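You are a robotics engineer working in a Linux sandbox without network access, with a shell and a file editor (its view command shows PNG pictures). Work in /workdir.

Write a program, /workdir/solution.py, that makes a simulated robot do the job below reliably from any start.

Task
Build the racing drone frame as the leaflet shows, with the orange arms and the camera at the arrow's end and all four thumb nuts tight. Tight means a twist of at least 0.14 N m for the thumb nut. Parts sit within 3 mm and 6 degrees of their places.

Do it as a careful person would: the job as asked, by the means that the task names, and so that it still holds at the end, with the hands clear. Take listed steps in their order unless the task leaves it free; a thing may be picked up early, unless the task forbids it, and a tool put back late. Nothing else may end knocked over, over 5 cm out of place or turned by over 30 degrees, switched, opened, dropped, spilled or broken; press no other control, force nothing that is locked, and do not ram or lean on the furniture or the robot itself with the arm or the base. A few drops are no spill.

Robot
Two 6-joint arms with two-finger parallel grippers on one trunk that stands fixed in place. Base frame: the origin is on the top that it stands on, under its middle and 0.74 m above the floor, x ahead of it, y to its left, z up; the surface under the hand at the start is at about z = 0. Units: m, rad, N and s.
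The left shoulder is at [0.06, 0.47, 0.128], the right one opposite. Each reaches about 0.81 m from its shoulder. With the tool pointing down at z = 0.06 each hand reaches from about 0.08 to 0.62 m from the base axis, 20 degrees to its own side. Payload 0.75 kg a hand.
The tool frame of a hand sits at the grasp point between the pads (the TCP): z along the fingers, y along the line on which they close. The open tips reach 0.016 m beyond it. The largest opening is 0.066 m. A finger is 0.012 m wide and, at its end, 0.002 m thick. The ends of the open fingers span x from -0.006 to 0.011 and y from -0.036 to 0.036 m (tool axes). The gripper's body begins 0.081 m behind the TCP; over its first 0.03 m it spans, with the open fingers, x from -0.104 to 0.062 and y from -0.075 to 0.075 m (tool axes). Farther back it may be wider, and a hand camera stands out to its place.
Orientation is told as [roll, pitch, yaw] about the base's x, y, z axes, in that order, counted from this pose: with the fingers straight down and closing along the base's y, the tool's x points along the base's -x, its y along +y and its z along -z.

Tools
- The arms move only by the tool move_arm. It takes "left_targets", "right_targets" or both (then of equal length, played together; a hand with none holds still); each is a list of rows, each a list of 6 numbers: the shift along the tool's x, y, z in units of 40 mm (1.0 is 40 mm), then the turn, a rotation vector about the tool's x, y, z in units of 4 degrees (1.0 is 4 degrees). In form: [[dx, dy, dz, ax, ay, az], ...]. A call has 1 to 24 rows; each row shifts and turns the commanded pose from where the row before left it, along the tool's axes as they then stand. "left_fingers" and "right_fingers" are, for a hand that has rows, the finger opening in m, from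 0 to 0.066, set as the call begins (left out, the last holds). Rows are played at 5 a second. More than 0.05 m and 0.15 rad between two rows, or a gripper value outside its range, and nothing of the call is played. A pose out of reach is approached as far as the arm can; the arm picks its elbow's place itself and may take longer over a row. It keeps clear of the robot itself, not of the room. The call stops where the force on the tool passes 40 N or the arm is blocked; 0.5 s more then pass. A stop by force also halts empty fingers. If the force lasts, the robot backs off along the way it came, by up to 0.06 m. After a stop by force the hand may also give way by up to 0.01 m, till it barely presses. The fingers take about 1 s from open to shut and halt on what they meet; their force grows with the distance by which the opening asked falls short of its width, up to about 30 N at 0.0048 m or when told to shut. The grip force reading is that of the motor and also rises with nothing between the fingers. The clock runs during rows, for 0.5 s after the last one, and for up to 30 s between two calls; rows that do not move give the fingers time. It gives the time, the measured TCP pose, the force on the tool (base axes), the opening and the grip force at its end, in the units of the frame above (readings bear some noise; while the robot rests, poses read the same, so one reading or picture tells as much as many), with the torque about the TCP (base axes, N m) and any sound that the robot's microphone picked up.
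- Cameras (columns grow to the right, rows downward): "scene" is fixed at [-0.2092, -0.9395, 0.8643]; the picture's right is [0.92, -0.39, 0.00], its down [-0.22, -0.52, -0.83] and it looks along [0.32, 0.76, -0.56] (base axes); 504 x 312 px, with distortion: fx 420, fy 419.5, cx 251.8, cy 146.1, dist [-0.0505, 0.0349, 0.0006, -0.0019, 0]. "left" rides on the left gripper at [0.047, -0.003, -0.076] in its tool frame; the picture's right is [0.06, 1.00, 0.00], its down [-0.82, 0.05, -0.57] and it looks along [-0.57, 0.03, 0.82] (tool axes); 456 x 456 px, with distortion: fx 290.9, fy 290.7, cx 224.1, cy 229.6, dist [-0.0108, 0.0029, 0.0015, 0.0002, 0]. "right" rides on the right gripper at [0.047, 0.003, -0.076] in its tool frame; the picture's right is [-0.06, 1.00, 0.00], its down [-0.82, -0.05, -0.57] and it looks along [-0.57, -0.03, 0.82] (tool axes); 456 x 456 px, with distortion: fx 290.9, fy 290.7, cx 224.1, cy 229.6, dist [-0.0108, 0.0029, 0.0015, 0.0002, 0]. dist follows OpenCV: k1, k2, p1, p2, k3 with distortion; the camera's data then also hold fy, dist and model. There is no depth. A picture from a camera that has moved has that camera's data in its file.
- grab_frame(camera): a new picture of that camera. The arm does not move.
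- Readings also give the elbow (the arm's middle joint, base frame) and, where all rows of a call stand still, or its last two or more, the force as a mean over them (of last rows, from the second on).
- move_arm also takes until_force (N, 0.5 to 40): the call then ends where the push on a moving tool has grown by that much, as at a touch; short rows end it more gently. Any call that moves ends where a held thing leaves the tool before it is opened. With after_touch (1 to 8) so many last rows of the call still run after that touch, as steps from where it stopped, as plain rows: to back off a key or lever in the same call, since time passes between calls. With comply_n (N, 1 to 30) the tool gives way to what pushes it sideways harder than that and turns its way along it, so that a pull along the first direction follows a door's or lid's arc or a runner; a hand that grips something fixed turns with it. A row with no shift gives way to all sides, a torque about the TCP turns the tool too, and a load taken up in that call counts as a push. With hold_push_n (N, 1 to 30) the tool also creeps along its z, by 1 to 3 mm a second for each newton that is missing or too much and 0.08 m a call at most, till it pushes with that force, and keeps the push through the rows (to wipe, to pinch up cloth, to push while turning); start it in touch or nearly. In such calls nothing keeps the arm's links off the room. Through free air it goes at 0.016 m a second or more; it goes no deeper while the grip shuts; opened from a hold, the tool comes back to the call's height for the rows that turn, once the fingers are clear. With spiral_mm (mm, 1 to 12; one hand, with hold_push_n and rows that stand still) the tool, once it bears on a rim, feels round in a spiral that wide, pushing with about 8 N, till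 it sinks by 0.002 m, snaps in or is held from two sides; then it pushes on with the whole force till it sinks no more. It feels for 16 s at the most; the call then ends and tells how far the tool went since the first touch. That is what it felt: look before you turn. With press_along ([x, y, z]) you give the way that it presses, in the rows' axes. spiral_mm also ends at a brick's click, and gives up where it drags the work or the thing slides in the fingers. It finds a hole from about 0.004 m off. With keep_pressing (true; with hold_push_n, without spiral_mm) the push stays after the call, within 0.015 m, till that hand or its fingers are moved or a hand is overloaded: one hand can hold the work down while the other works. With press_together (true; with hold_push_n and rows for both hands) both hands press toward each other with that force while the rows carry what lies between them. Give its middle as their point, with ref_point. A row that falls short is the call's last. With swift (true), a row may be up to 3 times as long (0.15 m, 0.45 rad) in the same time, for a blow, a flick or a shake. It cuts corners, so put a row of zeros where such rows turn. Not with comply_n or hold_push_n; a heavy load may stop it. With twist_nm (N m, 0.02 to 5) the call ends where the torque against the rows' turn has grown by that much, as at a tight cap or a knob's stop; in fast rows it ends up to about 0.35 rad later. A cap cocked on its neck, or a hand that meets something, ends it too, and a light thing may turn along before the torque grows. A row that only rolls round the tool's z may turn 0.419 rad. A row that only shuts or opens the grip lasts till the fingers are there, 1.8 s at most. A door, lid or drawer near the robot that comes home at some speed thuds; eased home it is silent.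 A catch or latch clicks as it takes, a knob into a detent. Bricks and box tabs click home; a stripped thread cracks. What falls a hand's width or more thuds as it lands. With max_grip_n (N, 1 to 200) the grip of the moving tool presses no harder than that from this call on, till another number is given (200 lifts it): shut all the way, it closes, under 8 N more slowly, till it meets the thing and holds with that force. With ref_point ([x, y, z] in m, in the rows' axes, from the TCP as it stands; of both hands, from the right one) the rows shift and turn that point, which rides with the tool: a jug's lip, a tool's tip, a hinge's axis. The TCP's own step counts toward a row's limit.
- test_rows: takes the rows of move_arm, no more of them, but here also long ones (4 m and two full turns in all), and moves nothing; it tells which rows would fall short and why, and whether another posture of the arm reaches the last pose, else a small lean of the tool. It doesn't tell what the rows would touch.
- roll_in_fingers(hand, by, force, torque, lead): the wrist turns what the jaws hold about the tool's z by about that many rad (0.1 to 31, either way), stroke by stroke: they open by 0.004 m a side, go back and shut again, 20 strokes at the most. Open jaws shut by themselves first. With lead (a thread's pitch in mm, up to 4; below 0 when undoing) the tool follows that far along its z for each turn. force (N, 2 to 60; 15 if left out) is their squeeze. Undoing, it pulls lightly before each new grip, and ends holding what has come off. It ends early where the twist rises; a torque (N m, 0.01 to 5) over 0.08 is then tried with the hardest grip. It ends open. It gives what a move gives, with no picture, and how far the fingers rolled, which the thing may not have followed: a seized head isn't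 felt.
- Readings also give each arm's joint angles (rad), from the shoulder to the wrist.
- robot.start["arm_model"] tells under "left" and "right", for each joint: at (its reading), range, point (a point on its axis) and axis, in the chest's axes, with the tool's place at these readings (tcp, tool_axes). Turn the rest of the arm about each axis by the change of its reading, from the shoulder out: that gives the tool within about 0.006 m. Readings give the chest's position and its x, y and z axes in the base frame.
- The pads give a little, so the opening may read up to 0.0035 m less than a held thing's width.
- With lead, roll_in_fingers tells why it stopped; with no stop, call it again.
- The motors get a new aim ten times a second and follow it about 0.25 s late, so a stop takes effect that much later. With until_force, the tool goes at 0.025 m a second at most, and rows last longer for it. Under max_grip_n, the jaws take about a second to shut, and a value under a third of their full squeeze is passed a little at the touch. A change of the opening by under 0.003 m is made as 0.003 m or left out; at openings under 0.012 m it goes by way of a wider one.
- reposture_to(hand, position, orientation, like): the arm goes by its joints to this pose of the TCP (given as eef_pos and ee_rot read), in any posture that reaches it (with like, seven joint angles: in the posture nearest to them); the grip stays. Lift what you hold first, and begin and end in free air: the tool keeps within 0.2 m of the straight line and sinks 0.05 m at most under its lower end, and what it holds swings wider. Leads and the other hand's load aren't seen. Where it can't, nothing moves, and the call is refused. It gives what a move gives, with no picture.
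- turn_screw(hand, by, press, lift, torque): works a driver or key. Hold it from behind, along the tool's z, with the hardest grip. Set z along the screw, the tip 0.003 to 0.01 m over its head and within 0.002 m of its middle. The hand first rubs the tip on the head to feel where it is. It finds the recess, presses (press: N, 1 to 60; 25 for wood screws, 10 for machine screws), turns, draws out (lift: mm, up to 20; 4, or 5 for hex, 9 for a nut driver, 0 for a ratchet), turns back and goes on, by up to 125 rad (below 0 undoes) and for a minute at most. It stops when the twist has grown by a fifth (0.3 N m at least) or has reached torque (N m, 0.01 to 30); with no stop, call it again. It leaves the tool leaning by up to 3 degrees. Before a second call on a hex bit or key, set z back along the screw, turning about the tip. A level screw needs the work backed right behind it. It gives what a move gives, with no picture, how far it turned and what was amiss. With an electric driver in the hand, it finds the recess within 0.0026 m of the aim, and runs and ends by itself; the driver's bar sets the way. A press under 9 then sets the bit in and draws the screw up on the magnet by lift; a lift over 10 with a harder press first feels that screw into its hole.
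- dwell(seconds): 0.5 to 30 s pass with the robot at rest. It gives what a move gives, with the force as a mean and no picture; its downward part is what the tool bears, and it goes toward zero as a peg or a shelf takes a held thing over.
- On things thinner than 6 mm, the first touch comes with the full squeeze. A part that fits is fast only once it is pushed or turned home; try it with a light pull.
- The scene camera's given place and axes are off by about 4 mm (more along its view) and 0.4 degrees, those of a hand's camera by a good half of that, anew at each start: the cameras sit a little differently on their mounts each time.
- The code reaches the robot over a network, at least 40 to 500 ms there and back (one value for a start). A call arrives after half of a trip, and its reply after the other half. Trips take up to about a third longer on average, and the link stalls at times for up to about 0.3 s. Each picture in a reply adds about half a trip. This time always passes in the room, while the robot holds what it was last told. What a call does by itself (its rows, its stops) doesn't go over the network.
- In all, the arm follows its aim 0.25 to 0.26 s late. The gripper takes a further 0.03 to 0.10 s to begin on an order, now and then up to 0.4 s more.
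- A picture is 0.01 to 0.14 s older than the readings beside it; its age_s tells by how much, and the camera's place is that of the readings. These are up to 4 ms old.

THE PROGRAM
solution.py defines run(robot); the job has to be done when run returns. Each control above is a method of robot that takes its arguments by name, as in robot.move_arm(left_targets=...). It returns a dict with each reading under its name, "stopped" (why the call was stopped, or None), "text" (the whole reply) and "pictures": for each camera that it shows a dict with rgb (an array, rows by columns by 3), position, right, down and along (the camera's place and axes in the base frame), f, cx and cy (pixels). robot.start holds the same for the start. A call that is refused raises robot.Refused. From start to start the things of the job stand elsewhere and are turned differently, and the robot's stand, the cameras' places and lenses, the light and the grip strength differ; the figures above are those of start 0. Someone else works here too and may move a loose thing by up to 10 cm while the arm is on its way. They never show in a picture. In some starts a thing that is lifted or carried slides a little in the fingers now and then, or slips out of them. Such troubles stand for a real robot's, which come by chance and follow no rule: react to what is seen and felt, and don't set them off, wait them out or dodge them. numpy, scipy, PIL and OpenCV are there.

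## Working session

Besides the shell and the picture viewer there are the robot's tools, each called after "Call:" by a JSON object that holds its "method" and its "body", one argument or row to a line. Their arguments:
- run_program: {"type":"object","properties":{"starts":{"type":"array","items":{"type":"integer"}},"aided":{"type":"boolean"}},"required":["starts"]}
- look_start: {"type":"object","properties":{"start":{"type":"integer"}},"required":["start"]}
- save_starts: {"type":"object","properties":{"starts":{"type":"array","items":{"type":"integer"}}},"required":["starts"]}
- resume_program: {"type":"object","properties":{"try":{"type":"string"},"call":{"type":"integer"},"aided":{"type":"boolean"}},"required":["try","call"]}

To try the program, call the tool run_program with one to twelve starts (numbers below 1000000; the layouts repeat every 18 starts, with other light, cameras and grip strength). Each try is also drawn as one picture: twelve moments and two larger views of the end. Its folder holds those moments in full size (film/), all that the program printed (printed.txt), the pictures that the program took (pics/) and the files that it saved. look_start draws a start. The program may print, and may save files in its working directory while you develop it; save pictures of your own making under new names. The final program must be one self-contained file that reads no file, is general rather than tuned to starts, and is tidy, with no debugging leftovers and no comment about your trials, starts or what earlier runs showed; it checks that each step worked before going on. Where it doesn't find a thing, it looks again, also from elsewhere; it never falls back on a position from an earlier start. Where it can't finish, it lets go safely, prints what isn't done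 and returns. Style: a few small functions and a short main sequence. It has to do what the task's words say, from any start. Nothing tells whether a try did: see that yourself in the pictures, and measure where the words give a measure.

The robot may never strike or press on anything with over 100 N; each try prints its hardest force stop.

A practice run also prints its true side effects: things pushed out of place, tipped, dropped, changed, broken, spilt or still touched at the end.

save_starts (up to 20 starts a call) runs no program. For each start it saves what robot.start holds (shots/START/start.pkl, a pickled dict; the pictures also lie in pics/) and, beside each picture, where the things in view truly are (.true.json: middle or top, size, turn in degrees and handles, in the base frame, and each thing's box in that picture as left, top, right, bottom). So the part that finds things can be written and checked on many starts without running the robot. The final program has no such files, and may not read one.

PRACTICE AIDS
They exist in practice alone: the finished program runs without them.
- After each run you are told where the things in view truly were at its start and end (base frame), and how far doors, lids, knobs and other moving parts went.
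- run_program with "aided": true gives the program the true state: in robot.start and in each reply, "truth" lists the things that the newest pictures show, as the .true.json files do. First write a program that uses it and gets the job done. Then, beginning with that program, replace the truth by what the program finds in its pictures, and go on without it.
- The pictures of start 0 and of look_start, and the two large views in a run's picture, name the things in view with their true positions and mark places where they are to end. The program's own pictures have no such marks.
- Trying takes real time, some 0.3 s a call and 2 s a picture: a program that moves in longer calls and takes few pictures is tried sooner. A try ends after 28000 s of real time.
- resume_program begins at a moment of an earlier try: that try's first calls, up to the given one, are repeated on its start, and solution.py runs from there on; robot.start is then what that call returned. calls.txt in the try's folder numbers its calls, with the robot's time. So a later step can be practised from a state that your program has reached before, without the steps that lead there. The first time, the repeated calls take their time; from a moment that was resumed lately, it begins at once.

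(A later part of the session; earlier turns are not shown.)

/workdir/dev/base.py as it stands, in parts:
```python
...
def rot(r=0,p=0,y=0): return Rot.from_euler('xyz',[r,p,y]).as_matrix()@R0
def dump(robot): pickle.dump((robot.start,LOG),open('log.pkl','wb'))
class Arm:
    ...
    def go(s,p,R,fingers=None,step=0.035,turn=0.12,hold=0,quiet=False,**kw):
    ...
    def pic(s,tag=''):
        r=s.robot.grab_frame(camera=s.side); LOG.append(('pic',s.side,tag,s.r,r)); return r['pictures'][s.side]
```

```bash
cd /workdir; cat > dev/p4.py <<'E'
def err(A,p,R): return (p-A.p),Rot.from_matrix(R@A.R.T).as_rotvec()
def run(robot):
    L=Arm(robot,'left'); Rr=Arm(robot,'right'); rng=np.random.default_rng(0)
    Rr.go([0.3,-0.45,0.25],rot())
    r=robot.test_rows(left_targets=[[-10,0,0,0,0,0]]); print(r)
    r=robot.test_rows(left_targets=[[5,9,6,0,0,0]]); print(r['text'])
    r=robot.test_rows(left_targets=[[1,0,0,0,0,0]]); print(r['text'])
    # repeatability of true against read
    P=np.array([0.312,0.039,0.085])
    for k,(yaw,ex) in enumerate([(0,(0,0.1,0.03)),(0,(-0.1,-0.05,0.0)),(0,(0.04,0.2,0.05)),(0,(0,0,0.05)),(-1.57,(0,0.1,0.03)),(-1.57,(-0.1,-0.05,0)),(-2.9,(0,0.1,0.03)),(-2.9,(-0.1,-0.05,0)),(-0.8,(0,0.1,0)),(0.8,(0,0.1,0)),(1.57,(0,0.1,0.03)),(1.57,(-0.1,-0.05,0)),(0,(0,0.1,0.03))]):
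        L.go(P+ex,rot(0,0,yaw/2+rng.uniform(-.6,.6)),quiet=True); L.go(P,rot(0,0,yaw),quiet=True,hold=1); L.pic('rep')
    for mode,gain,hold in (('a',0.7,0),('b',1.0,0),('c',0.5,0),('d',0.7,2)):
        for trial in range(4):
            p=np.array([0.2,-0.03,0.14])+rng.uniform(-.02,.02,3)*[1,1,0]; R=rot(0,0,rng.uniform(-2,1))
            L.go(p+[0,0,0.02],R,quiet=True); L.go(p,R,quiet=True); out=[]
            for s in range(14):
                dp,dr=err(L,p,R); out.append(np.r_[dp*1e3,dr*1e3]); dz=np.array([0,0,-0.003 if s not in(5,6,7,8) else 0]); p=p+dz
                if s==5: sh=np.r_[rng.normal(0,.001,2),0]; p=p+sh; dz=dz+sh
                L.go(L.cp+dz+gain*dp,Rot.from_rotvec(gain*dr*.6).as_matrix()@L.cR,quiet=True,hold=hold)
            out=np.array(out); print(mode,'lat',np.hypot(out[:,0],out[:,1]).round(1),'z',out[:,2].round(1),'rot',np.linalg.norm(out[4:,3:],axis=1).mean().round(1))
    dump(robot)
E
cat dev/kin.py dev/base.py dev/p4.py > solution.py
```

```text
(no output)
```

Call:
{"method": "run_program", "body": {
  "starts": [2,20],
  "aided": true
}}

```text
start 2: the program ran to its end; ended at 388 s after 299 calls; force stops 0; side effects: none; picture: runs/007_start2/film.png
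truly, at the start (base frame, m): bottom plate middle [0.312, 0.039, 0.025], turned -80.0 degrees; motor arm middle [0.156, 0.245, 0.021], turned 79.0 degrees; motor arm middle [0.267, 0.177, 0.021], turned -70.0 degrees; motor arm middle [0.348, 0.221, 0.021], turned -85.0 degrees; motor arm middle [0.431, 0.23, 0.021], turned 85.0 degrees; camera deck middle [0.312, -0.088, 0.011], turned 81.0 degrees; top plate middle [0.169, -0.092, 0.008], turned 90.0 degrees; spacer middle [0.098, -0.088, 0.012], turned -154.0 degrees; spacer middle [0.262, -0.272, 0.012], turned -128.0 degrees; spacer middle [0.289, -0.183, 0.012], turned 26.0 degrees; spacer middle [0.403, -0.055, 0.012], turned -128.0 degrees; thumb nut middle [0.318, -0.273, 0.007], turned -83.0 degrees; thumb nut middle [0.205, -0.27, 0.007], turned -75.0 degrees; thumb nut middle [0.362, -0.185, 0.007], turned -93.0 degrees; thumb nut middle [0.474, -0.228, 0.007], turned -97.0 degrees; video antenna middle [0.43, -0.435, 0.023], turned -90.0 degrees
truly, at the end (base frame, m): bottom plate middle [0.312, 0.039, 0.025], turned -80.0 degrees; motor arm middle [0.156, 0.245, 0.021], turned 79.0 degrees; motor arm middle [0.267, 0.177, 0.021], turned -70.0 degrees; motor arm middle [0.348, 0.221, 0.021], turned -85.0 degrees; motor arm middle [0.431, 0.23, 0.021], turned 85.0 degrees; camera deck middle [0.312, -0.088, 0.011], turned 81.0 degrees; top plate middle [0.169, -0.092, 0.008], turned 90.0 degrees; spacer middle [0.098, -0.088, 0.012], turned -154.0 degrees; spacer middle [0.262, -0.272, 0.012], turned -128.0 degrees; spacer middle [0.289, -0.183, 0.012], turned 26.0 degrees; spacer middle [0.403, -0.055, 0.012], turned -128.0 degrees; thumb nut middle [0.318, -0.273, 0.007], turned -83.0 degrees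; thumb nut middle [0.205, -0.27, 0.007], turned -75.0 degrees; thumb nut middle [0.362, -0.185, 0.007], turned -93.0 degrees; thumb nut middle [0.474, -0.228, 0.007], turned -97.0 degrees; push-on propeller middle [0.311, -0.435, 0.008], turned -98.0 degrees
 1 (row 1: the arm would meet the robot's body; short by 0.103 m and 0.0 rad; no clear posture reaches the last pose from here)
every row is in reach
a lat [2.4 0.8 1.2 1.2 1.2 1.3 1.5 1.4 0.2 1.3 1.8 1.  0.6 1. ] z [-9.8  0.2 -0.5 -1.3 -0.9  1.1  1.9  2.2  2.5  2.7  2.1 -0.9 -2.6 -1.7] rot 4.6
a lat [1.6 1.3 0.6 0.3 0.6 0.7 0.7 0.4 0.9 0.7 0.6 0.5 0.6 0.4] z [-2.6  2.4  6.4  3.8  0.5  6.3  3.6  2.  -0.3 -2.2 -4.6 -1.3 -3.8 -2.3] rot 7.4
a lat [1.1 0.5 0.3 0.4 0.5 0.6 1.6 0.6 0.6 0.5 1.3 1.  0.7 1.6] z [ 7.6  6.7  2.4 -1.1  0.6 -0.5 -0.7 -2.1 -2.4 -2.5 -4.4 -5.  -5.2 -4.6] rot 8.9
a lat [0.8 1.1 0.7 0.6 1.2 0.5 0.7 0.7 0.7 1.3 1.  0.9 0.4 0.3] z [-10.1  -3.2   1.3   1.5   0.5   1.3   1.6   1.7  -1.1   0.6  -0.5   0.8   1.2   2.8] rot 3.3
b lat [0.8 0.9 0.5 0.8 0.5 1.  2.5 0.8 1.1 1.  0.9 0.8 1.5 0.5] z [ 9.8  2.4 -0.3 -0.8 -2.5 -1.8  0.9  1.   0.7 -2.  -5.3 -1.1 -2.8 -1.6] rot 7.5
b lat [1.2 0.7 0.9 0.8 0.6 0.8 0.7 0.8 1.  0.7 0.2 0.6 0.5 0.4] z [-7.5 -0.8 -0.5  1.3  0.6  1.   1.   1.2  1.3  3.1  2.2  1.9 -0.5 -1.7] rot 5.4
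b lat [1.4 1.1 0.8 1.2 0.2 0.8 0.1 0.4 2.  0.9 0.6 1.5 1.1 1. ] z [10.3  2.7 -0.3 -1.6 -4.2 -4.4 -2.3 -2.1 -2.2 -0.3 -2.8 -1.3  0.2  3.7] rot 8.3
b lat [1.  0.8 0.6 1.4 1.1 0.8 0.8 1.3 1.4 1.2 1.1 1.2 1.2 1.8] z [-7.3  0.  -1.6  0.   1.5  1.7  1.8 -0.1 -0.6 -0.7  0.1  0.4  6.1  3.5] rot 5.5
c lat [2.2 0.8 0.4 0.4 0.9 0.9 0.5 0.7 1.  0.6 0.4 0.6 0.4 0.6] z [-3.  -0.1  3.3  0.6 -1.6 -1.8  5.1  5.4  3.9  3.8  0.6 -1.7  2.1  2.5] rot 8.8
c lat [1.1 0.8 0.4 0.4 0.3 1.2 0.9 0.7 0.6 0.6 0.6 0.7 1.2 0.6] z [ 1.5  3.6  2.8  5.2  3.2  4.9  5.   1.6  1.3  1.  -2.4 -0.9 -2.7 -0.2] rot 6.8
c lat [1.2 0.3 0.5 0.5 0.3 0.6 1.8 1.1 0.8 0.7 1.4 1.4 1.2 0.9] z [ 7.2  6.   7.6  4.9  1.4 -0.4 -0.4 -0.7 -1.3 -2.3 -5.8 -3.6 -2.  -4.7] rot 7.9
c lat [2.5 1.8 1.  0.6 0.7 0.8 0.1 0.2 0.2 0.3 0.7 0.4 0.2 0.9] z [11.1  7.7  3.8  1.   1.   0.1 -0.1 -0.2 -0.4 -0.5 -2.4 -2.1 -1.  -2.9] rot 5.2
d lat [1.3 0.5 0.5 1.3 0.6 1.1 2.4 1.1 0.9 0.9 0.5 0.2 1.1 1.1] z [-7.  -2.1 -1.9 -0.8 -0.6  1.6  3.4  0.1  0.1  0.3  0.   0.2  2.   2.8] rot 4.7
d lat [1.6 1.1 0.8 0.7 1.1 0.5 0.7 0.6 1.4 1.3 1.  0.2 0.4 0.5] z [ 2.1  3.9  8.1  4.8  1.7  0.2  0.6  0.2 -1.9 -2.6 -4.7  0.  -2.7 -2.7] rot 7.4
d lat [2.2 0.4 0.4 0.5 0.3 0.3 0.6 0.5 1.  0.7 0.5 0.7 1.1 0.7] z [ 8.5  5.9  2.2  0.8  0.1 -1.1  1.7  1.4 -1.6 -2.1 -5.3 -5.3 -4.2 -6.9] rot 9.4
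d lat [0.4 1.1 0.2 0.4 0.6 0.5 2.  0.7 1.2 1.2 0.2 0.2 1.  0.6] z [-1.4 -2.3  1.9 -0.4  2.4  5.1  4.1  1.7 -1.7 -1.8  0.7  0.1 -2.3  0.9] rot 5.1

start 20: the program ran to its end; ended at 320 s after 299 calls; force stops 0; side effects: none; picture: runs/007_start20/film.png
truly, at the start (base frame, m): bottom plate middle [0.312, 0.039, 0.025], turned -80.0 degrees; motor arm middle [0.156, 0.245, 0.021], turned 79.0 degrees; motor arm middle [0.267, 0.177, 0.021], turned -70.0 degrees; motor arm middle [0.348, 0.221, 0.021], turned -85.0 degrees; motor arm middle [0.431, 0.23, 0.021], turned 85.0 degrees; camera deck middle [0.312, -0.088, 0.011], turned 81.0 degrees; top plate middle [0.169, -0.092, 0.008], turned 90.0 degrees; spacer middle [0.098, -0.088, 0.012], turned -154.0 degrees; spacer middle [0.262, -0.272, 0.012], turned -128.0 degrees; spacer middle [0.289, -0.183, 0.012], turned 26.0 degrees; spacer middle [0.403, -0.055, 0.012], turned -128.0 degrees; thumb nut middle [0.318, -0.273, 0.007], turned -83.0 degrees; thumb nut middle [0.205, -0.27, 0.007], turned -75.0 degrees; thumb nut middle [0.362, -0.185, 0.007], turned -93.0 degrees; thumb nut middle [0.474, -0.228, 0.007], turned -97.0 degrees; racing frame leaflet middle [0.576, 0.015, 0.133], turned -90.0 degrees
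truly, at the end (base frame, m): bottom plate middle [0.312, 0.039, 0.025], turned -80.0 degrees; motor arm middle [0.156, 0.245, 0.021], turned 79.0 degrees; motor arm middle [0.267, 0.177, 0.021], turned -70.0 degrees; motor arm middle [0.348, 0.221, 0.021], turned -85.0 degrees; motor arm middle [0.431, 0.23, 0.021], turned 85.0 degrees; camera deck middle [0.312, -0.088, 0.011], turned 81.0 degrees; top plate middle [0.169, -0.092, 0.008], turned 90.0 degrees; spacer middle [0.098, -0.088, 0.012], turned -154.0 degrees; spacer middle [0.262, -0.272, 0.012], turned -128.0 degrees; spacer middle [0.289, -0.183, 0.012], turned 26.0 degrees; spacer middle [0.403, -0.055, 0.012], turned -128.0 degrees; thumb nut middle [0.318, -0.273, 0.007], turned -83.0 degrees; thumb nut middle [0.205, -0.27, 0.007], turned -75.0 degrees; thumb nut middle [0.362, -0.185, 0.007], turned -93.0 degrees; thumb nut middle [0.474, -0.228, 0.007], turned -97.0 degrees; push-on propeller middle [0.311, -0.435, 0.008], turned -98.0 degrees
all short: row 1 (row 1: the arm would meet the robot's body; short by 0.106 m and 0.0 rad; no clear posture reaches the last pose from here)
every row is in reach
a lat [0.7 1.  0.5 0.5 1.  0.7 0.8 1.  1.5 1.2 0.1 1.9 0.7 0.6] z [-8.3 -3.4  0.  -0.9  0.1  0.1  2.6  2.8  1.7  1.6 -1.6 -3.1  0.4 -0.3] rot 5.8
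a lat [1.4 0.4 0.6 0.3 0.1 0.3 0.4 1.  0.7 1.9 0.6 0.2 0.3 0.5] z [-4.8  2.9  6.4  3.7  0.5  5.9  6.4  1.9  0.3 -1.7 -2.3 -2.2 -0.9 -1. ] rot 8.7
a lat [1.3 1.  0.4 0.5 0.5 0.3 0.8 0.8 0.9 0.5 1.  1.2 1.  1.2] z [ 8.3  5.9  2.3 -0.8 -0.5  0.5  0.4  0.1 -0.2 -1.1 -4.7 -3.  -2.  -4.5] rot 6.9
a lat [0.8 0.8 0.8 0.4 0.6 0.3 0.6 1.1 1.6 0.2 1.4 1.4 1.2 0.4] z [-5.7 -2.4 -2.2  0.8 -0.8  0.   0.4  0.9  1.9  0.8 -2.3  0.  -0.4  2.2] rot 5.1
b lat [2.  1.1 1.3 0.7 0.6 1.  0.7 0.7 1.8 1.2 2.6 0.5 0.3 0.3] z [11.   1.5 -0.6  0.3 -2.  -3.3  1.4  1.5 -1.8 -2.8 -5.9  1.1 -1.4 -4.3] rot 7.9
b lat [0.7 0.6 0.7 0.8 0.4 0.9 1.7 0.4 0.6 1.3 0.9 1.5 0.3 0.8] z [-6.8  0.5 -0.6 -1.   3.1  1.3  1.3  3.5  3.6  1.7 -1.1  1.9 -0.1  4.5] rot 6.7
b lat [1.3 0.4 0.8 0.8 0.6 0.2 1.3 1.1 0.9 1.6 1.  0.9 1.  0.8] z [12.4  2.3 -2.  -0.5 -0.2 -0.2 -1.1 -5.1 -5.9 -5.3 -3.5  0.6  0.5 -0.8] rot 8.8
b lat [0.7 0.6 0.8 0.5 0.8 1.  1.3 1.2 1.  1.5 0.7 1.5 0.4 0.3] z [-7.9 -0.4  0.4  1.7 -0.5 -3.   0.5  2.5  3.2  0.1 -3.  -1.9  1.2  0.6] rot 4.5
c lat [1.3 1.2 0.6 0.8 1.2 1.1 0.7 0.8 0.7 1.2 0.5 0.7 1.5 0.6] z [-6.1 -3.9 -1.9  2.1  0.4  2.   3.3  4.8  5.   4.2  0.  -1.9 -2.9 -0.3] rot 7.3
c lat [1.6 0.7 1.  0.3 0.7 0.4 0.7 0.7 0.7 0.5 0.4 0.9 0.4 0.5] z [ 2.2  3.4  1.3  4.   6.5  4.   4.1  0.9  0.8  0.6 -0.8  0.2 -2.4 -1.8] rot 7.2
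c lat [1.4 1.  0.8 0.9 0.6 0.7 1.2 1.  1.  0.2 0.1 1.  0.2 0.5] z [ 2.3  5.1  2.6  7.7  4.2  1.4  1.2  1.   0.8 -0.6 -3.8 -5.7 -1.4 -1.7] rot 8.6
c lat [1.6 0.9 0.9 0.2 0.7 0.7 0.3 0.4 0.5 0.5 0.8 0.3 0.4 0.4] z [10.   7.   3.   1.1  0.5  0.1  0.  -0.1 -0.2 -0.4 -1.5  0.  -0.9 -1.4] rot 4.7
d lat [0.8 0.5 0.3 0.6 0.9 1.1 0.8 1.1 0.2 0.1 1.  0.6 1.1 0.6] z [-8.2 -0.9 -2.6 -1.3  0.   0.4  2.4  2.3  1.5  1.5 -1.3  0.5 -0.3 -1.4] rot 5.7
d lat [0.9 0.4 0.4 0.3 1.  0.7 0.1 0.7 0.2 0.4 0.7 0.4 0.5 0.6] z [ 1.2  5.6  8.6  5.1 -0.2 -0.5 -0.2 -0.6  0.  -0.3  0.2 -1.  -2.5 -0.8] rot 4.6
d lat [1.7 0.3 0.4 0.2 0.3 0.5 1.3 1.2 0.4 0.4 0.7 1.2 1.4 0.6] z [ 9.3  4.9  1.5  0.1 -0.3  0.   0.5  0.4  0.1 -0.3 -3.4 -3.7 -0.6 -3.3] rot 5.8
d lat [0.6 0.7 0.2 0.1 0.5 1.3 0.3 0.4 0.4 0.4 0.2 1.1 0.2 0.1] z [-5.2 -4.5 -0.3  1.3  0.8 -2.1 -1.7  0.8  1.1  1.3 -1.4 -2.7  2.1 -0.6] rot 2.7
```

```bash
cd /workdir; ls runs; for d in runs/007* runs/008*; do cut -c1-900 $d/printed.txt; done
```

```text
002_start1
003_start0
004_start2
005_start2
006_start5
007_start2
007_start20
right t 2.3 err mm [ 3.4 -0.4 -1.9] deg [0.4  0.11 0.11] F [10.0, 1.3, 4.9] 0.066 None
{'stopped': None, 'text': 'left hand would fall short: row 1 (row 1: joint 5 at its end (1 is at the shoulder); short by 0.351 m and 0.0 rad; no clear posture reaches the last pose from here)', 'left hand would fall short': 'row 1 (row 1: joint 5 at its end (1 is at the shoulder); short by 0.351 m and 0.0 rad; no clear posture reaches the last pose from here)', 'truth': [{'name': 'bottom plate', 'centre': [0.312, 0.039, 0.025], 'size': [0.084, 0.116, 0.05], 'yaw': -80.0, 'tilt': 0, 'foot_top_z': [0.0, 0.05]}, {'name': 'motor arm', 'centre': [0.156, 0.245, 0.021], 'size': [0.122, 0.031, 0.045], 'yaw': 79.0, 'tilt': 3, 'foot_top_z': [-0.005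, 0.046]}, {'name': 'motor arm', 'centre': [0.267, 0.177, 0.021], 'size': [0.122, 0.031, 0.045], 'yaw': -70.0, 'tilt': 3, 'foot_top_z': [-0.005, 0.046]}, {'name': 'motor arm', 'centre': [0.348, 0.221, 0.021], 'size': [0.122, 0.031, 0.045], 'yaw': -85.0, 
left hand would fall short: row 1 (row 1: the arm would meet the robot's body; short by 0.103 m and 0.0 rad; no clear posture reaches the last pose from here)
every row is in reach
a lat [2.4 0.8 1.2 1.2 1.2 1.3 1.5 1.4 0.2 1.3 1.8 1.  0.6 1. ] z [-9.8  0.2 -0.5 -1.3 -0.9  1.1  1.9  2.2  2.5  2.7  2.1 -0.9 -2.6 -1.7] rot 4.6
a lat [1.6 1.3 0.6 0.3 0.6 0.7 0.7 0.4 0.9 0.7 0.6 0.5 0.6 0.4] z [-2.6  2.4  6.4  3.8  0.5  6.3  3.6  2.  -0.3 -2.2 -4.6 -1.3 -3.8 -2.3] rot 7.4
a lat [1.1 0.5 0.3 0.4 0.5 0.6 1.6 0.6 0.6 0.5 1.3 1.  0.7 1.6] z [ 7.6  6.7  2.4 -1.1  0.6 -0.5 -0.7 -2.1 -2.4 -2.5 -4.4 -5.  -5.2 -4.6] rot 8.9
a lat [0.8 1.1 0.7 0.6 1.2 0.5 0.7 0.7 0.7 1.3 1.  0.9 0.4 0.3] z [-10.1  -3.2   1.3   1.5   0.5   1.3   1.6   1.7  -1.1   0.6  -0.5   0.8   1.2   2.8] rot 3.3
b lat [0.8 0.9 0.5 0.8 0.5 1.  2.5 0.8 1.1 1.  0.9 0.8 1.5 0.5] z [ 9.8  2.4 -0.3 -0.8 -2.5 -1.8  0.9  1.   0.7 -2.  -5.3 -1.1 -2.8 -1.6] rot 7.5
b lat [1.2 0.7 0.9 0.8 0.6 0.8 0.7 0.8 1.  0.7 0.2 0.6 0.5 0.4] z [-7.5 -0.8 -0.5  1.3  0.6  1.   1.   1.2  1.3  3.1  2.2  1.9 -0.5 -1.7] rot 5.4
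b lat [1.4 1.1 0.8 1.2 0.2 0.8 0.1 0.4 2.  0.9 0.6 1.5 1.1 1. ] z [10.3  2.7 -0.3 -1.6 -4.2 -4.4 -2.3 -2.1 -2.2 -0.3 -2.8 -1.3  0.2  3.7] rot 8.3
b lat [1.  0.8 0.6 1.4 1.1 0.8 0.8 1.3 1.4 1.2 1.1 1.2 1.2 1.8] z [-7.3  0.  -1.6  0.   1.5  1.7  1.8 -0.1 -0.6 -0.7  0.1  0.4  6.1  3.5] rot 5.5
c lat [2.2 0.8 0.4 0.4 0.9 0.9 0.5 0.7 1.  0.6 0.4 0.6 0.4 0.6] z [-3.  -0.1  3.3  0.6 -1.6 -1.8  5.1  5.4  3.9  3.8  0.6 -1.7  2.1  2.5] rot 8.8
c lat [1.1 0.8 0.4 0.4 0.3 1.2 0.9 0.7 0.6 0.6 0.6 0.7 1.2 0.6] z [ 1.5  3.6  2.8  5.2  3.2  4.9  5.   1.6  1.3  1.  -2.4 -0.9 -2.7 -0.2] rot 6.8
c lat [1.2 0.3 0.5 0.5 0.3 0.6 1.8 1.1 0.8 0.7 1.4 1.4 1.2 0.9] z [ 7.2  6.   7.6  4.9  1.4 -0.4 -0.4 -0.7 -1.3 -2.3 -5.8 -3.6 -2.  -4.7] rot 7.9
c lat [2.5 1.8 1.  0.6 0.7 0.8 0.1 0.2 0.2 0.3 0.7 0.4 0.2 0.9] z [11.1  7.7  3.8  1.   1.   0.1 -0.1 -0.2 -0.4 -0.5 -2.4 -2.1 -1.  -2.9] rot 5.2
d lat [1.3 0.5 0.5 1.3 0.6 1.1 2.4 1.1 0.9 0.9 0.5 0.2 1.1 1.1] z [-7.  -2.1 -1.9 -0.8 -0.6  1.6  3.4  0.1  0.1  0.3  0.   0.2  2.   2.8] rot 4.7
d lat [1.6 1.1 0.8 0.7 1.1 0.5 0.7 0.6 1.4 1.3 1.  0.2 0.4 0.5] z [ 2.1  3.9  8.1  4.8  1.7  0.2  0.6  0.2 -1.9 -2.6 -4.7  0.  -2.7 -2.7] rot 7.4
d lat [2.2 0.4 0.4 0.5 0.3 0.3 0.6 0.5 1.  0.7 0.5 0.7 1.1 0.7] z [ 8.5  5.9  2.2  0.8  0.1 -1.1  1.7  1.4 -1.6 -2.1 -5.3 -5.3 -4.2 -6.9] rot 9.4
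d lat [0.4 1.1 0.2 0.4 0.6 0.5 2.  0.7 1.2 1.2 0.2 0.2 1.  0.6] z [-1.4 -2.3  1.9 -0.4  2.4  5.1  4.1  1.7 -1.7 -1.8  0.7  0.1 -2.3  0.9] rot 5.1
right t 2.2 err mm [ 0.7  1.7 -2.8] deg [ 0.4   0.69 -0.  ] F [9.1, 0.8, 7.3] 0.0661 None
{'stopped': None, 'text': 'left hand would fall short: row 1 (row 1: the arm is stretched; short by 0.328 m and 0.0 rad; no clear posture reaches the last pose from here)', 'left hand would fall short': 'row 1 (row 1: the arm is stretched; short by 0.328 m and 0.0 rad; no clear posture reaches the last pose from here)', 'truth': [{'name': 'bottom plate', 'centre': [0.312, 0.039, 0.025], 'size': [0.084, 0.116, 0.05], 'yaw': -80.0, 'tilt': 0, 'foot_top_z': [0.0, 0.05]}, {'name': 'motor arm', 'centre': [0.156, 0.245, 0.021], 'size': [0.122, 0.031, 0.045], 'yaw': 79.0, 'tilt': 3, 'foot_top_z': [-0.005, 0.046]}, {'name': 'motor arm', 'centre': [0.267, 0.177, 0.021], 'size': [0.122, 0.031, 0.045], 'yaw': -70.0, 'tilt': 3, 'foot_top_z': [-0.005, 0.046]}, {'name': 'motor arm', 'centre': [0.348, 0.221, 0.021], 'size': [0.122, 0.031, 0.045], 'yaw': -85.0, 'tilt': 3, 'foot_top_z': [-0.005, 0.046]},
left hand would fall short: row 1 (row 1: the arm would meet the robot's body; short by 0.106 m and 0.0 rad; no clear posture reaches the last pose from here)
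every row is in reach
a lat [0.7 1.  0.5 0.5 1.  0.7 0.8 1.  1.5 1.2 0.1 1.9 0.7 0.6] z [-8.3 -3.4  0.  -0.9  0.1  0.1  2.6  2.8  1.7  1.6 -1.6 -3.1  0.4 -0.3] rot 5.8
a lat [1.4 0.4 0.6 0.3 0.1 0.3 0.4 1.  0.7 1.9 0.6 0.2 0.3 0.5] z [-4.8  2.9  6.4  3.7  0.5  5.9  6.4  1.9  0.3 -1.7 -2.3 -2.2 -0.9 -1. ] rot 8.7
a lat [1.3 1.  0.4 0.5 0.5 0.3 0.8 0.8 0.9 0.5 1.  1.2 1.  1.2] z [ 8.3  5.9  2.3 -0.8 -0.5  0.5  0.4  0.1 -0.2 -1.1 -4.7 -3.  -2.  -4.5] rot 6.9
a lat [0.8 0.8 0.8 0.4 0.6 0.3 0.6 1.1 1.6 0.2 1.4 1.4 1.2 0.4] z [-5.7 -2.4 -2.2  0.8 -0.8  0.   0.4  0.9  1.9  0.8 -2.3  0.  -0.4  2.2] rot 5.1
b lat [2.  1.1 1.3 0.7 0.6 1.  0.7 0.7 1.8 1.2 2.6 0.5 0.3 0.3] z [11.   1.5 -0.6  0.3 -2.  -3.3  1.4  1.5 -1.8 -2.8 -5.9  1.1 -1.4 -4.3] rot 7.9
b lat [0.7 0.6 0.7 0.8 0.4 0.9 1.7 0.4 0.6 1.3 0.9 1.5 0.3 0.8] z [-6.8  0.5 -0.6 -1.   3.1  1.3  1.3  3.5  3.6  1.7 -1.1  1.9 -0.1  4.5] rot 6.7
b lat [1.3 0.4 0.8 0.8 0.6 0.2 1.3 1.1 0.9 1.6 1.  0.9 1.  0.8] z [12.4  2.3 -2.  -0.5 -0.2 -0.2 -1.1 -5.1 -5.9 -5.3 -3.5  0.6  0.5 -0.8] rot 8.8
b lat [0.7 0.6 0.8 0.5 0.8 1.  1.3 1.2 1.  1.5 0.7 1.5 0.4 0.3] z [-7.9 -0.4  0.4  1.7 -0.5 -3.   0.5  2.5  3.2  0.1 -3.  -1.9  1.2  0.6] rot 4.5
c lat [1.3 1.2 0.6 0.8 1.2 1.1 0.7 0.8 0.7 1.2 0.5 0.7 1.5 0.6] z [-6.1 -3.9 -1.9  2.1  0.4  2.   3.3  4.8  5.   4.2  0.  -1.9 -2.9 -0.3] rot 7.3
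c lat [1.6 0.7 1.  0.3 0.7 0.4 0.7 0.7 0.7 0.5 0.4 0.9 0.4 0.5] z [ 2.2  3.4  1.3  4.   6.5  4.   4.1  0.9  0.8  0.6 -0.8  0.2 -2.4 -1.8] rot 7.2
c lat [1.4 1.  0.8 0.9 0.6 0.7 1.2 1.  1.  0.2 0.1 1.  0.2 0.5] z [ 2.3  5.1  2.6  7.7  4.2  1.4  1.2  1.   0.8 -0.6 -3.8 -5.7 -1.4 -1.7] rot 8.6
c lat [1.6 0.9 0.9 0.2 0.7 0.7 0.3 0.4 0.5 0.5 0.8 0.3 0.4 0.4] z [10.   7.   3.   1.1  0.5  0.1  0.  -0.1 -0.2 -0.4 -1.5  0.  -0.9 -1.4] rot 4.7
d lat [0.8 0.5 0.3 0.6 0.9 1.1 0.8 1.1 0.2 0.1 1.  0.6 1.1 0.6] z [-8.2 -0.9 -2.6 -1.3  0.   0.4  2.4  2.3  1.5  1.5 -1.3  0.5 -0.3 -1.4] rot 5.7
d lat [0.9 0.4 0.4 0.3 1.  0.7 0.1 0.7 0.2 0.4 0.7 0.4 0.5 0.6] z [ 1.2  5.6  8.6  5.1 -0.2 -0.5 -0.2 -0.6  0.  -0.3  0.2 -1.  -2.5 -0.8] rot 4.6
d lat [1.7 0.3 0.4 0.2 0.3 0.5 1.3 1.2 0.4 0.4 0.7 1.2 1.4 0.6] z [ 9.3  4.9  1.5  0.1 -0.3  0.   0.5  0.4  0.1 -0.3 -3.4 -3.7 -0.6 -3.3] rot 5.8
d lat [0.6 0.7 0.2 0.1 0.5 1.3 0.3 0.4 0.4 0.4 0.2 1.1 0.2 0.1] z [-5.2 -4.5 -0.3  1.3  0.8 -2.1 -1.7  0.8  1.1  1.3 -1.4 -2.7  2.1 -0.6] rot 2.7cut: 'runs/008*/printed.txt': No such file or directory
```

```bash
cd /workdir; ls; ls dev runs; wc -l dev/*.py; cat dev/kin.py dev/base.py dev/lg.py
```

```text
dev
pics
runs
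shots
solution.py
start0
dev:
base.py
eng0.py
g1.py
g2.py
g3.py
g4.py
g5.py
g6.py
g_deck.pkl
g_orange.pkl
g_plate.pkl
g_top.pkl
kin.py
layouts.py
lg.py
m.png
m2.png
m_deck.png
m_orange.png
m_plate.png
m_small.png
m_top.png
mont.py
p1.py
p2.py
p3.py
p4.py
scenes0.png
scenes1.png
scenes2.png

runs:
002_start1
003_start0
004_start2
005_start2
006_start5
007_start2
007_start20
   32 dev/base.py
  129 dev/eng0.py
   12 dev/g1.py
   19 dev/g2.py
   15 dev/g3.py
   43 dev/g4.py
   37 dev/g5.py
   28 dev/g6.py
   31 dev/kin.py
   12 dev/layouts.py
   17 dev/lg.py
   11 dev/mont.py
   20 dev/p1.py
   28 dev/p2.py
   25 dev/p3.py
   21 dev/p4.py
  480 total
import numpy as np
from scipy.spatial.transform import Rotation as Rot
R0=np.diag([-1.,1.,-1.])
def rot(r=0,p=0,y=0): return Rot.from_euler('xyz',[r,p,y]).as_matrix()@R0
J=[0,1,3,4,5,6]
class Kin:
    def __init__(s,start,side):
        m=start['arm_model'][side]; c=np.array(start['chest position'])
        s.at=np.array(m['at'])[J]; s.pt=np.array(m['point'])[J]+c; s.ax=np.array(m['axis'])[J]
        s.ax/=np.linalg.norm(s.ax,axis=1)[:,None]
        s.tcp=np.array(m['tcp'])+c; s.R=Rot.from_matrix(np.array(m['tool_axes']).T).as_matrix(); s.lim=np.array(m['range'])[J]
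    def fk(s,q,jac=False):
        R=np.eye(3); t=np.zeros(3); A=[];P=[]
        for i in range(6):
            A.append(R@s.ax[i]); P.append(R@s.pt[i]+t)
            Ri=Rot.from_rotvec(s.ax[i]*(q[i]-s.at[i])).as_matrix()
            t=t+R@(s.pt[i]-Ri@s.pt[i]); R=R@Ri
        p=R@s.tcp+t
        if jac:
            A=np.array(A);P=np.array(P)
            return p,R@s.R,np.vstack([np.cross(A,p-P).T,A.T]),P,A
        return p,R@s.R
    def ik(s,p,R,q):
        q=np.array(q,float)
        for _ in range(40):
            pp,RR,Jm,_,_=s.fk(q,True)
            e=np.r_[p-pp,Rot.from_matrix(R@RR.T).as_rotvec()]
            if np.abs(e).max()<1e-7: break
            d=np.linalg.solve(Jm.T@Jm+1e-6*np.eye(6),Jm.T@e)
            q+=d*min(1,0.4/np.abs(d).max())
        return q,np.abs(e).max()<1e-4 and (q>s.lim[:,0]).all() and (q<s.lim[:,1]).all()
import numpy as np, cv2, pickle
from scipy.spatial.transform import Rotation as Rot
np.set_printoptions(precision=4,suppress=True,linewidth=160)
R0=np.diag([-1.,1.,-1.])
LOG=[]
def rot(r=0,p=0,y=0): return Rot.from_euler('xyz',[r,p,y]).as_matrix()@R0
def dump(robot): pickle.dump((robot.start,LOG),open('log.pkl','wb'))
class Arm:
    def __init__(s,robot,side):
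        s.robot=robot; s.side=side; s.take(robot.start); s.cp=s.p.copy(); s.cR=s.R.copy(); s.k=Kin(robot.start,side)
    def take(s,r):
        s.r=r; s.p=np.array(r[s.side+'_eef_pos']); s.R=rot(*r[s.side+'_ee_rot']); s.q=np.array(r[s.side+'_joint angles'])[J]
    def rows(s,p,R,step=0.035,turn=0.12,hold=0):
        dp=np.array(p)-s.cp; rv=Rot.from_matrix(s.cR.T@R).as_rotvec()
        n=int(max(1,np.ceil(np.linalg.norm(dp)/step),np.ceil(np.linalg.norm(rv)/turn)))
        out=[]
        for i in range(n):
            Ri=s.cR@Rot.from_rotvec(rv*i/n).as_matrix()
            out.append([*(Ri.T@dp/n/0.04),*(np.degrees(rv/n)/4)])
        return [[float(v) for v in r] for r in out]+[[0.]*6]*hold
    def go(s,p,R,fingers=None,step=0.035,turn=0.12,hold=0,quiet=False,**kw):
        rows=s.rows(p,R,step,turn,hold)
        for i in range(0,len(rows),24):
            a={s.side+'_targets':rows[i:i+24]}
            if fingers is not None: a[s.side+'_fingers']=fingers
            r=s.robot.move_arm(**a,**kw); s.take(r)
        s.cp=np.array(p,float); s.cR=R
        LOG.append(('move',s.side,s.cp,s.cR,r))
        if not quiet: print(s.side,'t',r['time'],'err mm',np.round((s.p-s.cp)*1e3,1),'deg',np.round(np.degrees(Rot.from_matrix(s.R@s.cR.T).as_rotvec()),2),'F',r[s.side+'_force'],r[s.side+'_grip_width'],r['stopped'])
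        return r
    def pic(s,tag=''):
        r=s.robot.grab_frame(camera=s.side); LOG.append(('pic',s.side,tag,s.r,r)); return r['pictures'][s.side]
import pickle,sys,numpy as np,cv2
sys.path.insert(0,'/workdir/dev')
from kin import *
np.set_printoptions(precision=4,suppress=True,linewidth=160)
def load(run):
    import glob
    return pickle.load(open(glob.glob(f'/workdir/runs/{run}*/log.pkl')[0],'rb'))
def sheet(ims,out='/workdir/dev/m.png',cols=3,sc=1.0,names=None):
    o=[]
    for i,im in enumerate(ims):
        im=np.ascontiguousarray(im[...,::-1]) if im.ndim==3 else cv2.cvtColor(im,cv2.COLOR_GRAY2BGR)
        im=cv2.resize(im,None,fx=sc,fy=sc,interpolation=cv2.INTER_CUBIC if sc>1 else cv2.INTER_AREA)
        cv2.putText(im,str(names[i] if names else i),(3,12),0,0.45,(0,255,255),1); o.append(im)
    h=max(i.shape[0] for i in o); w=max(i.shape[1] for i in o)
    o=[cv2.copyMakeBorder(i,0,h-i.shape[0],0,w-i.shape[1],0) for i in o]
    while len(o)%cols: o.append(np.zeros_like(o[0]))
    cv2.imwrite(out,np.vstack([np.hstack(o[i:i+cols]) for i in range(0,len(o),cols)]))
```

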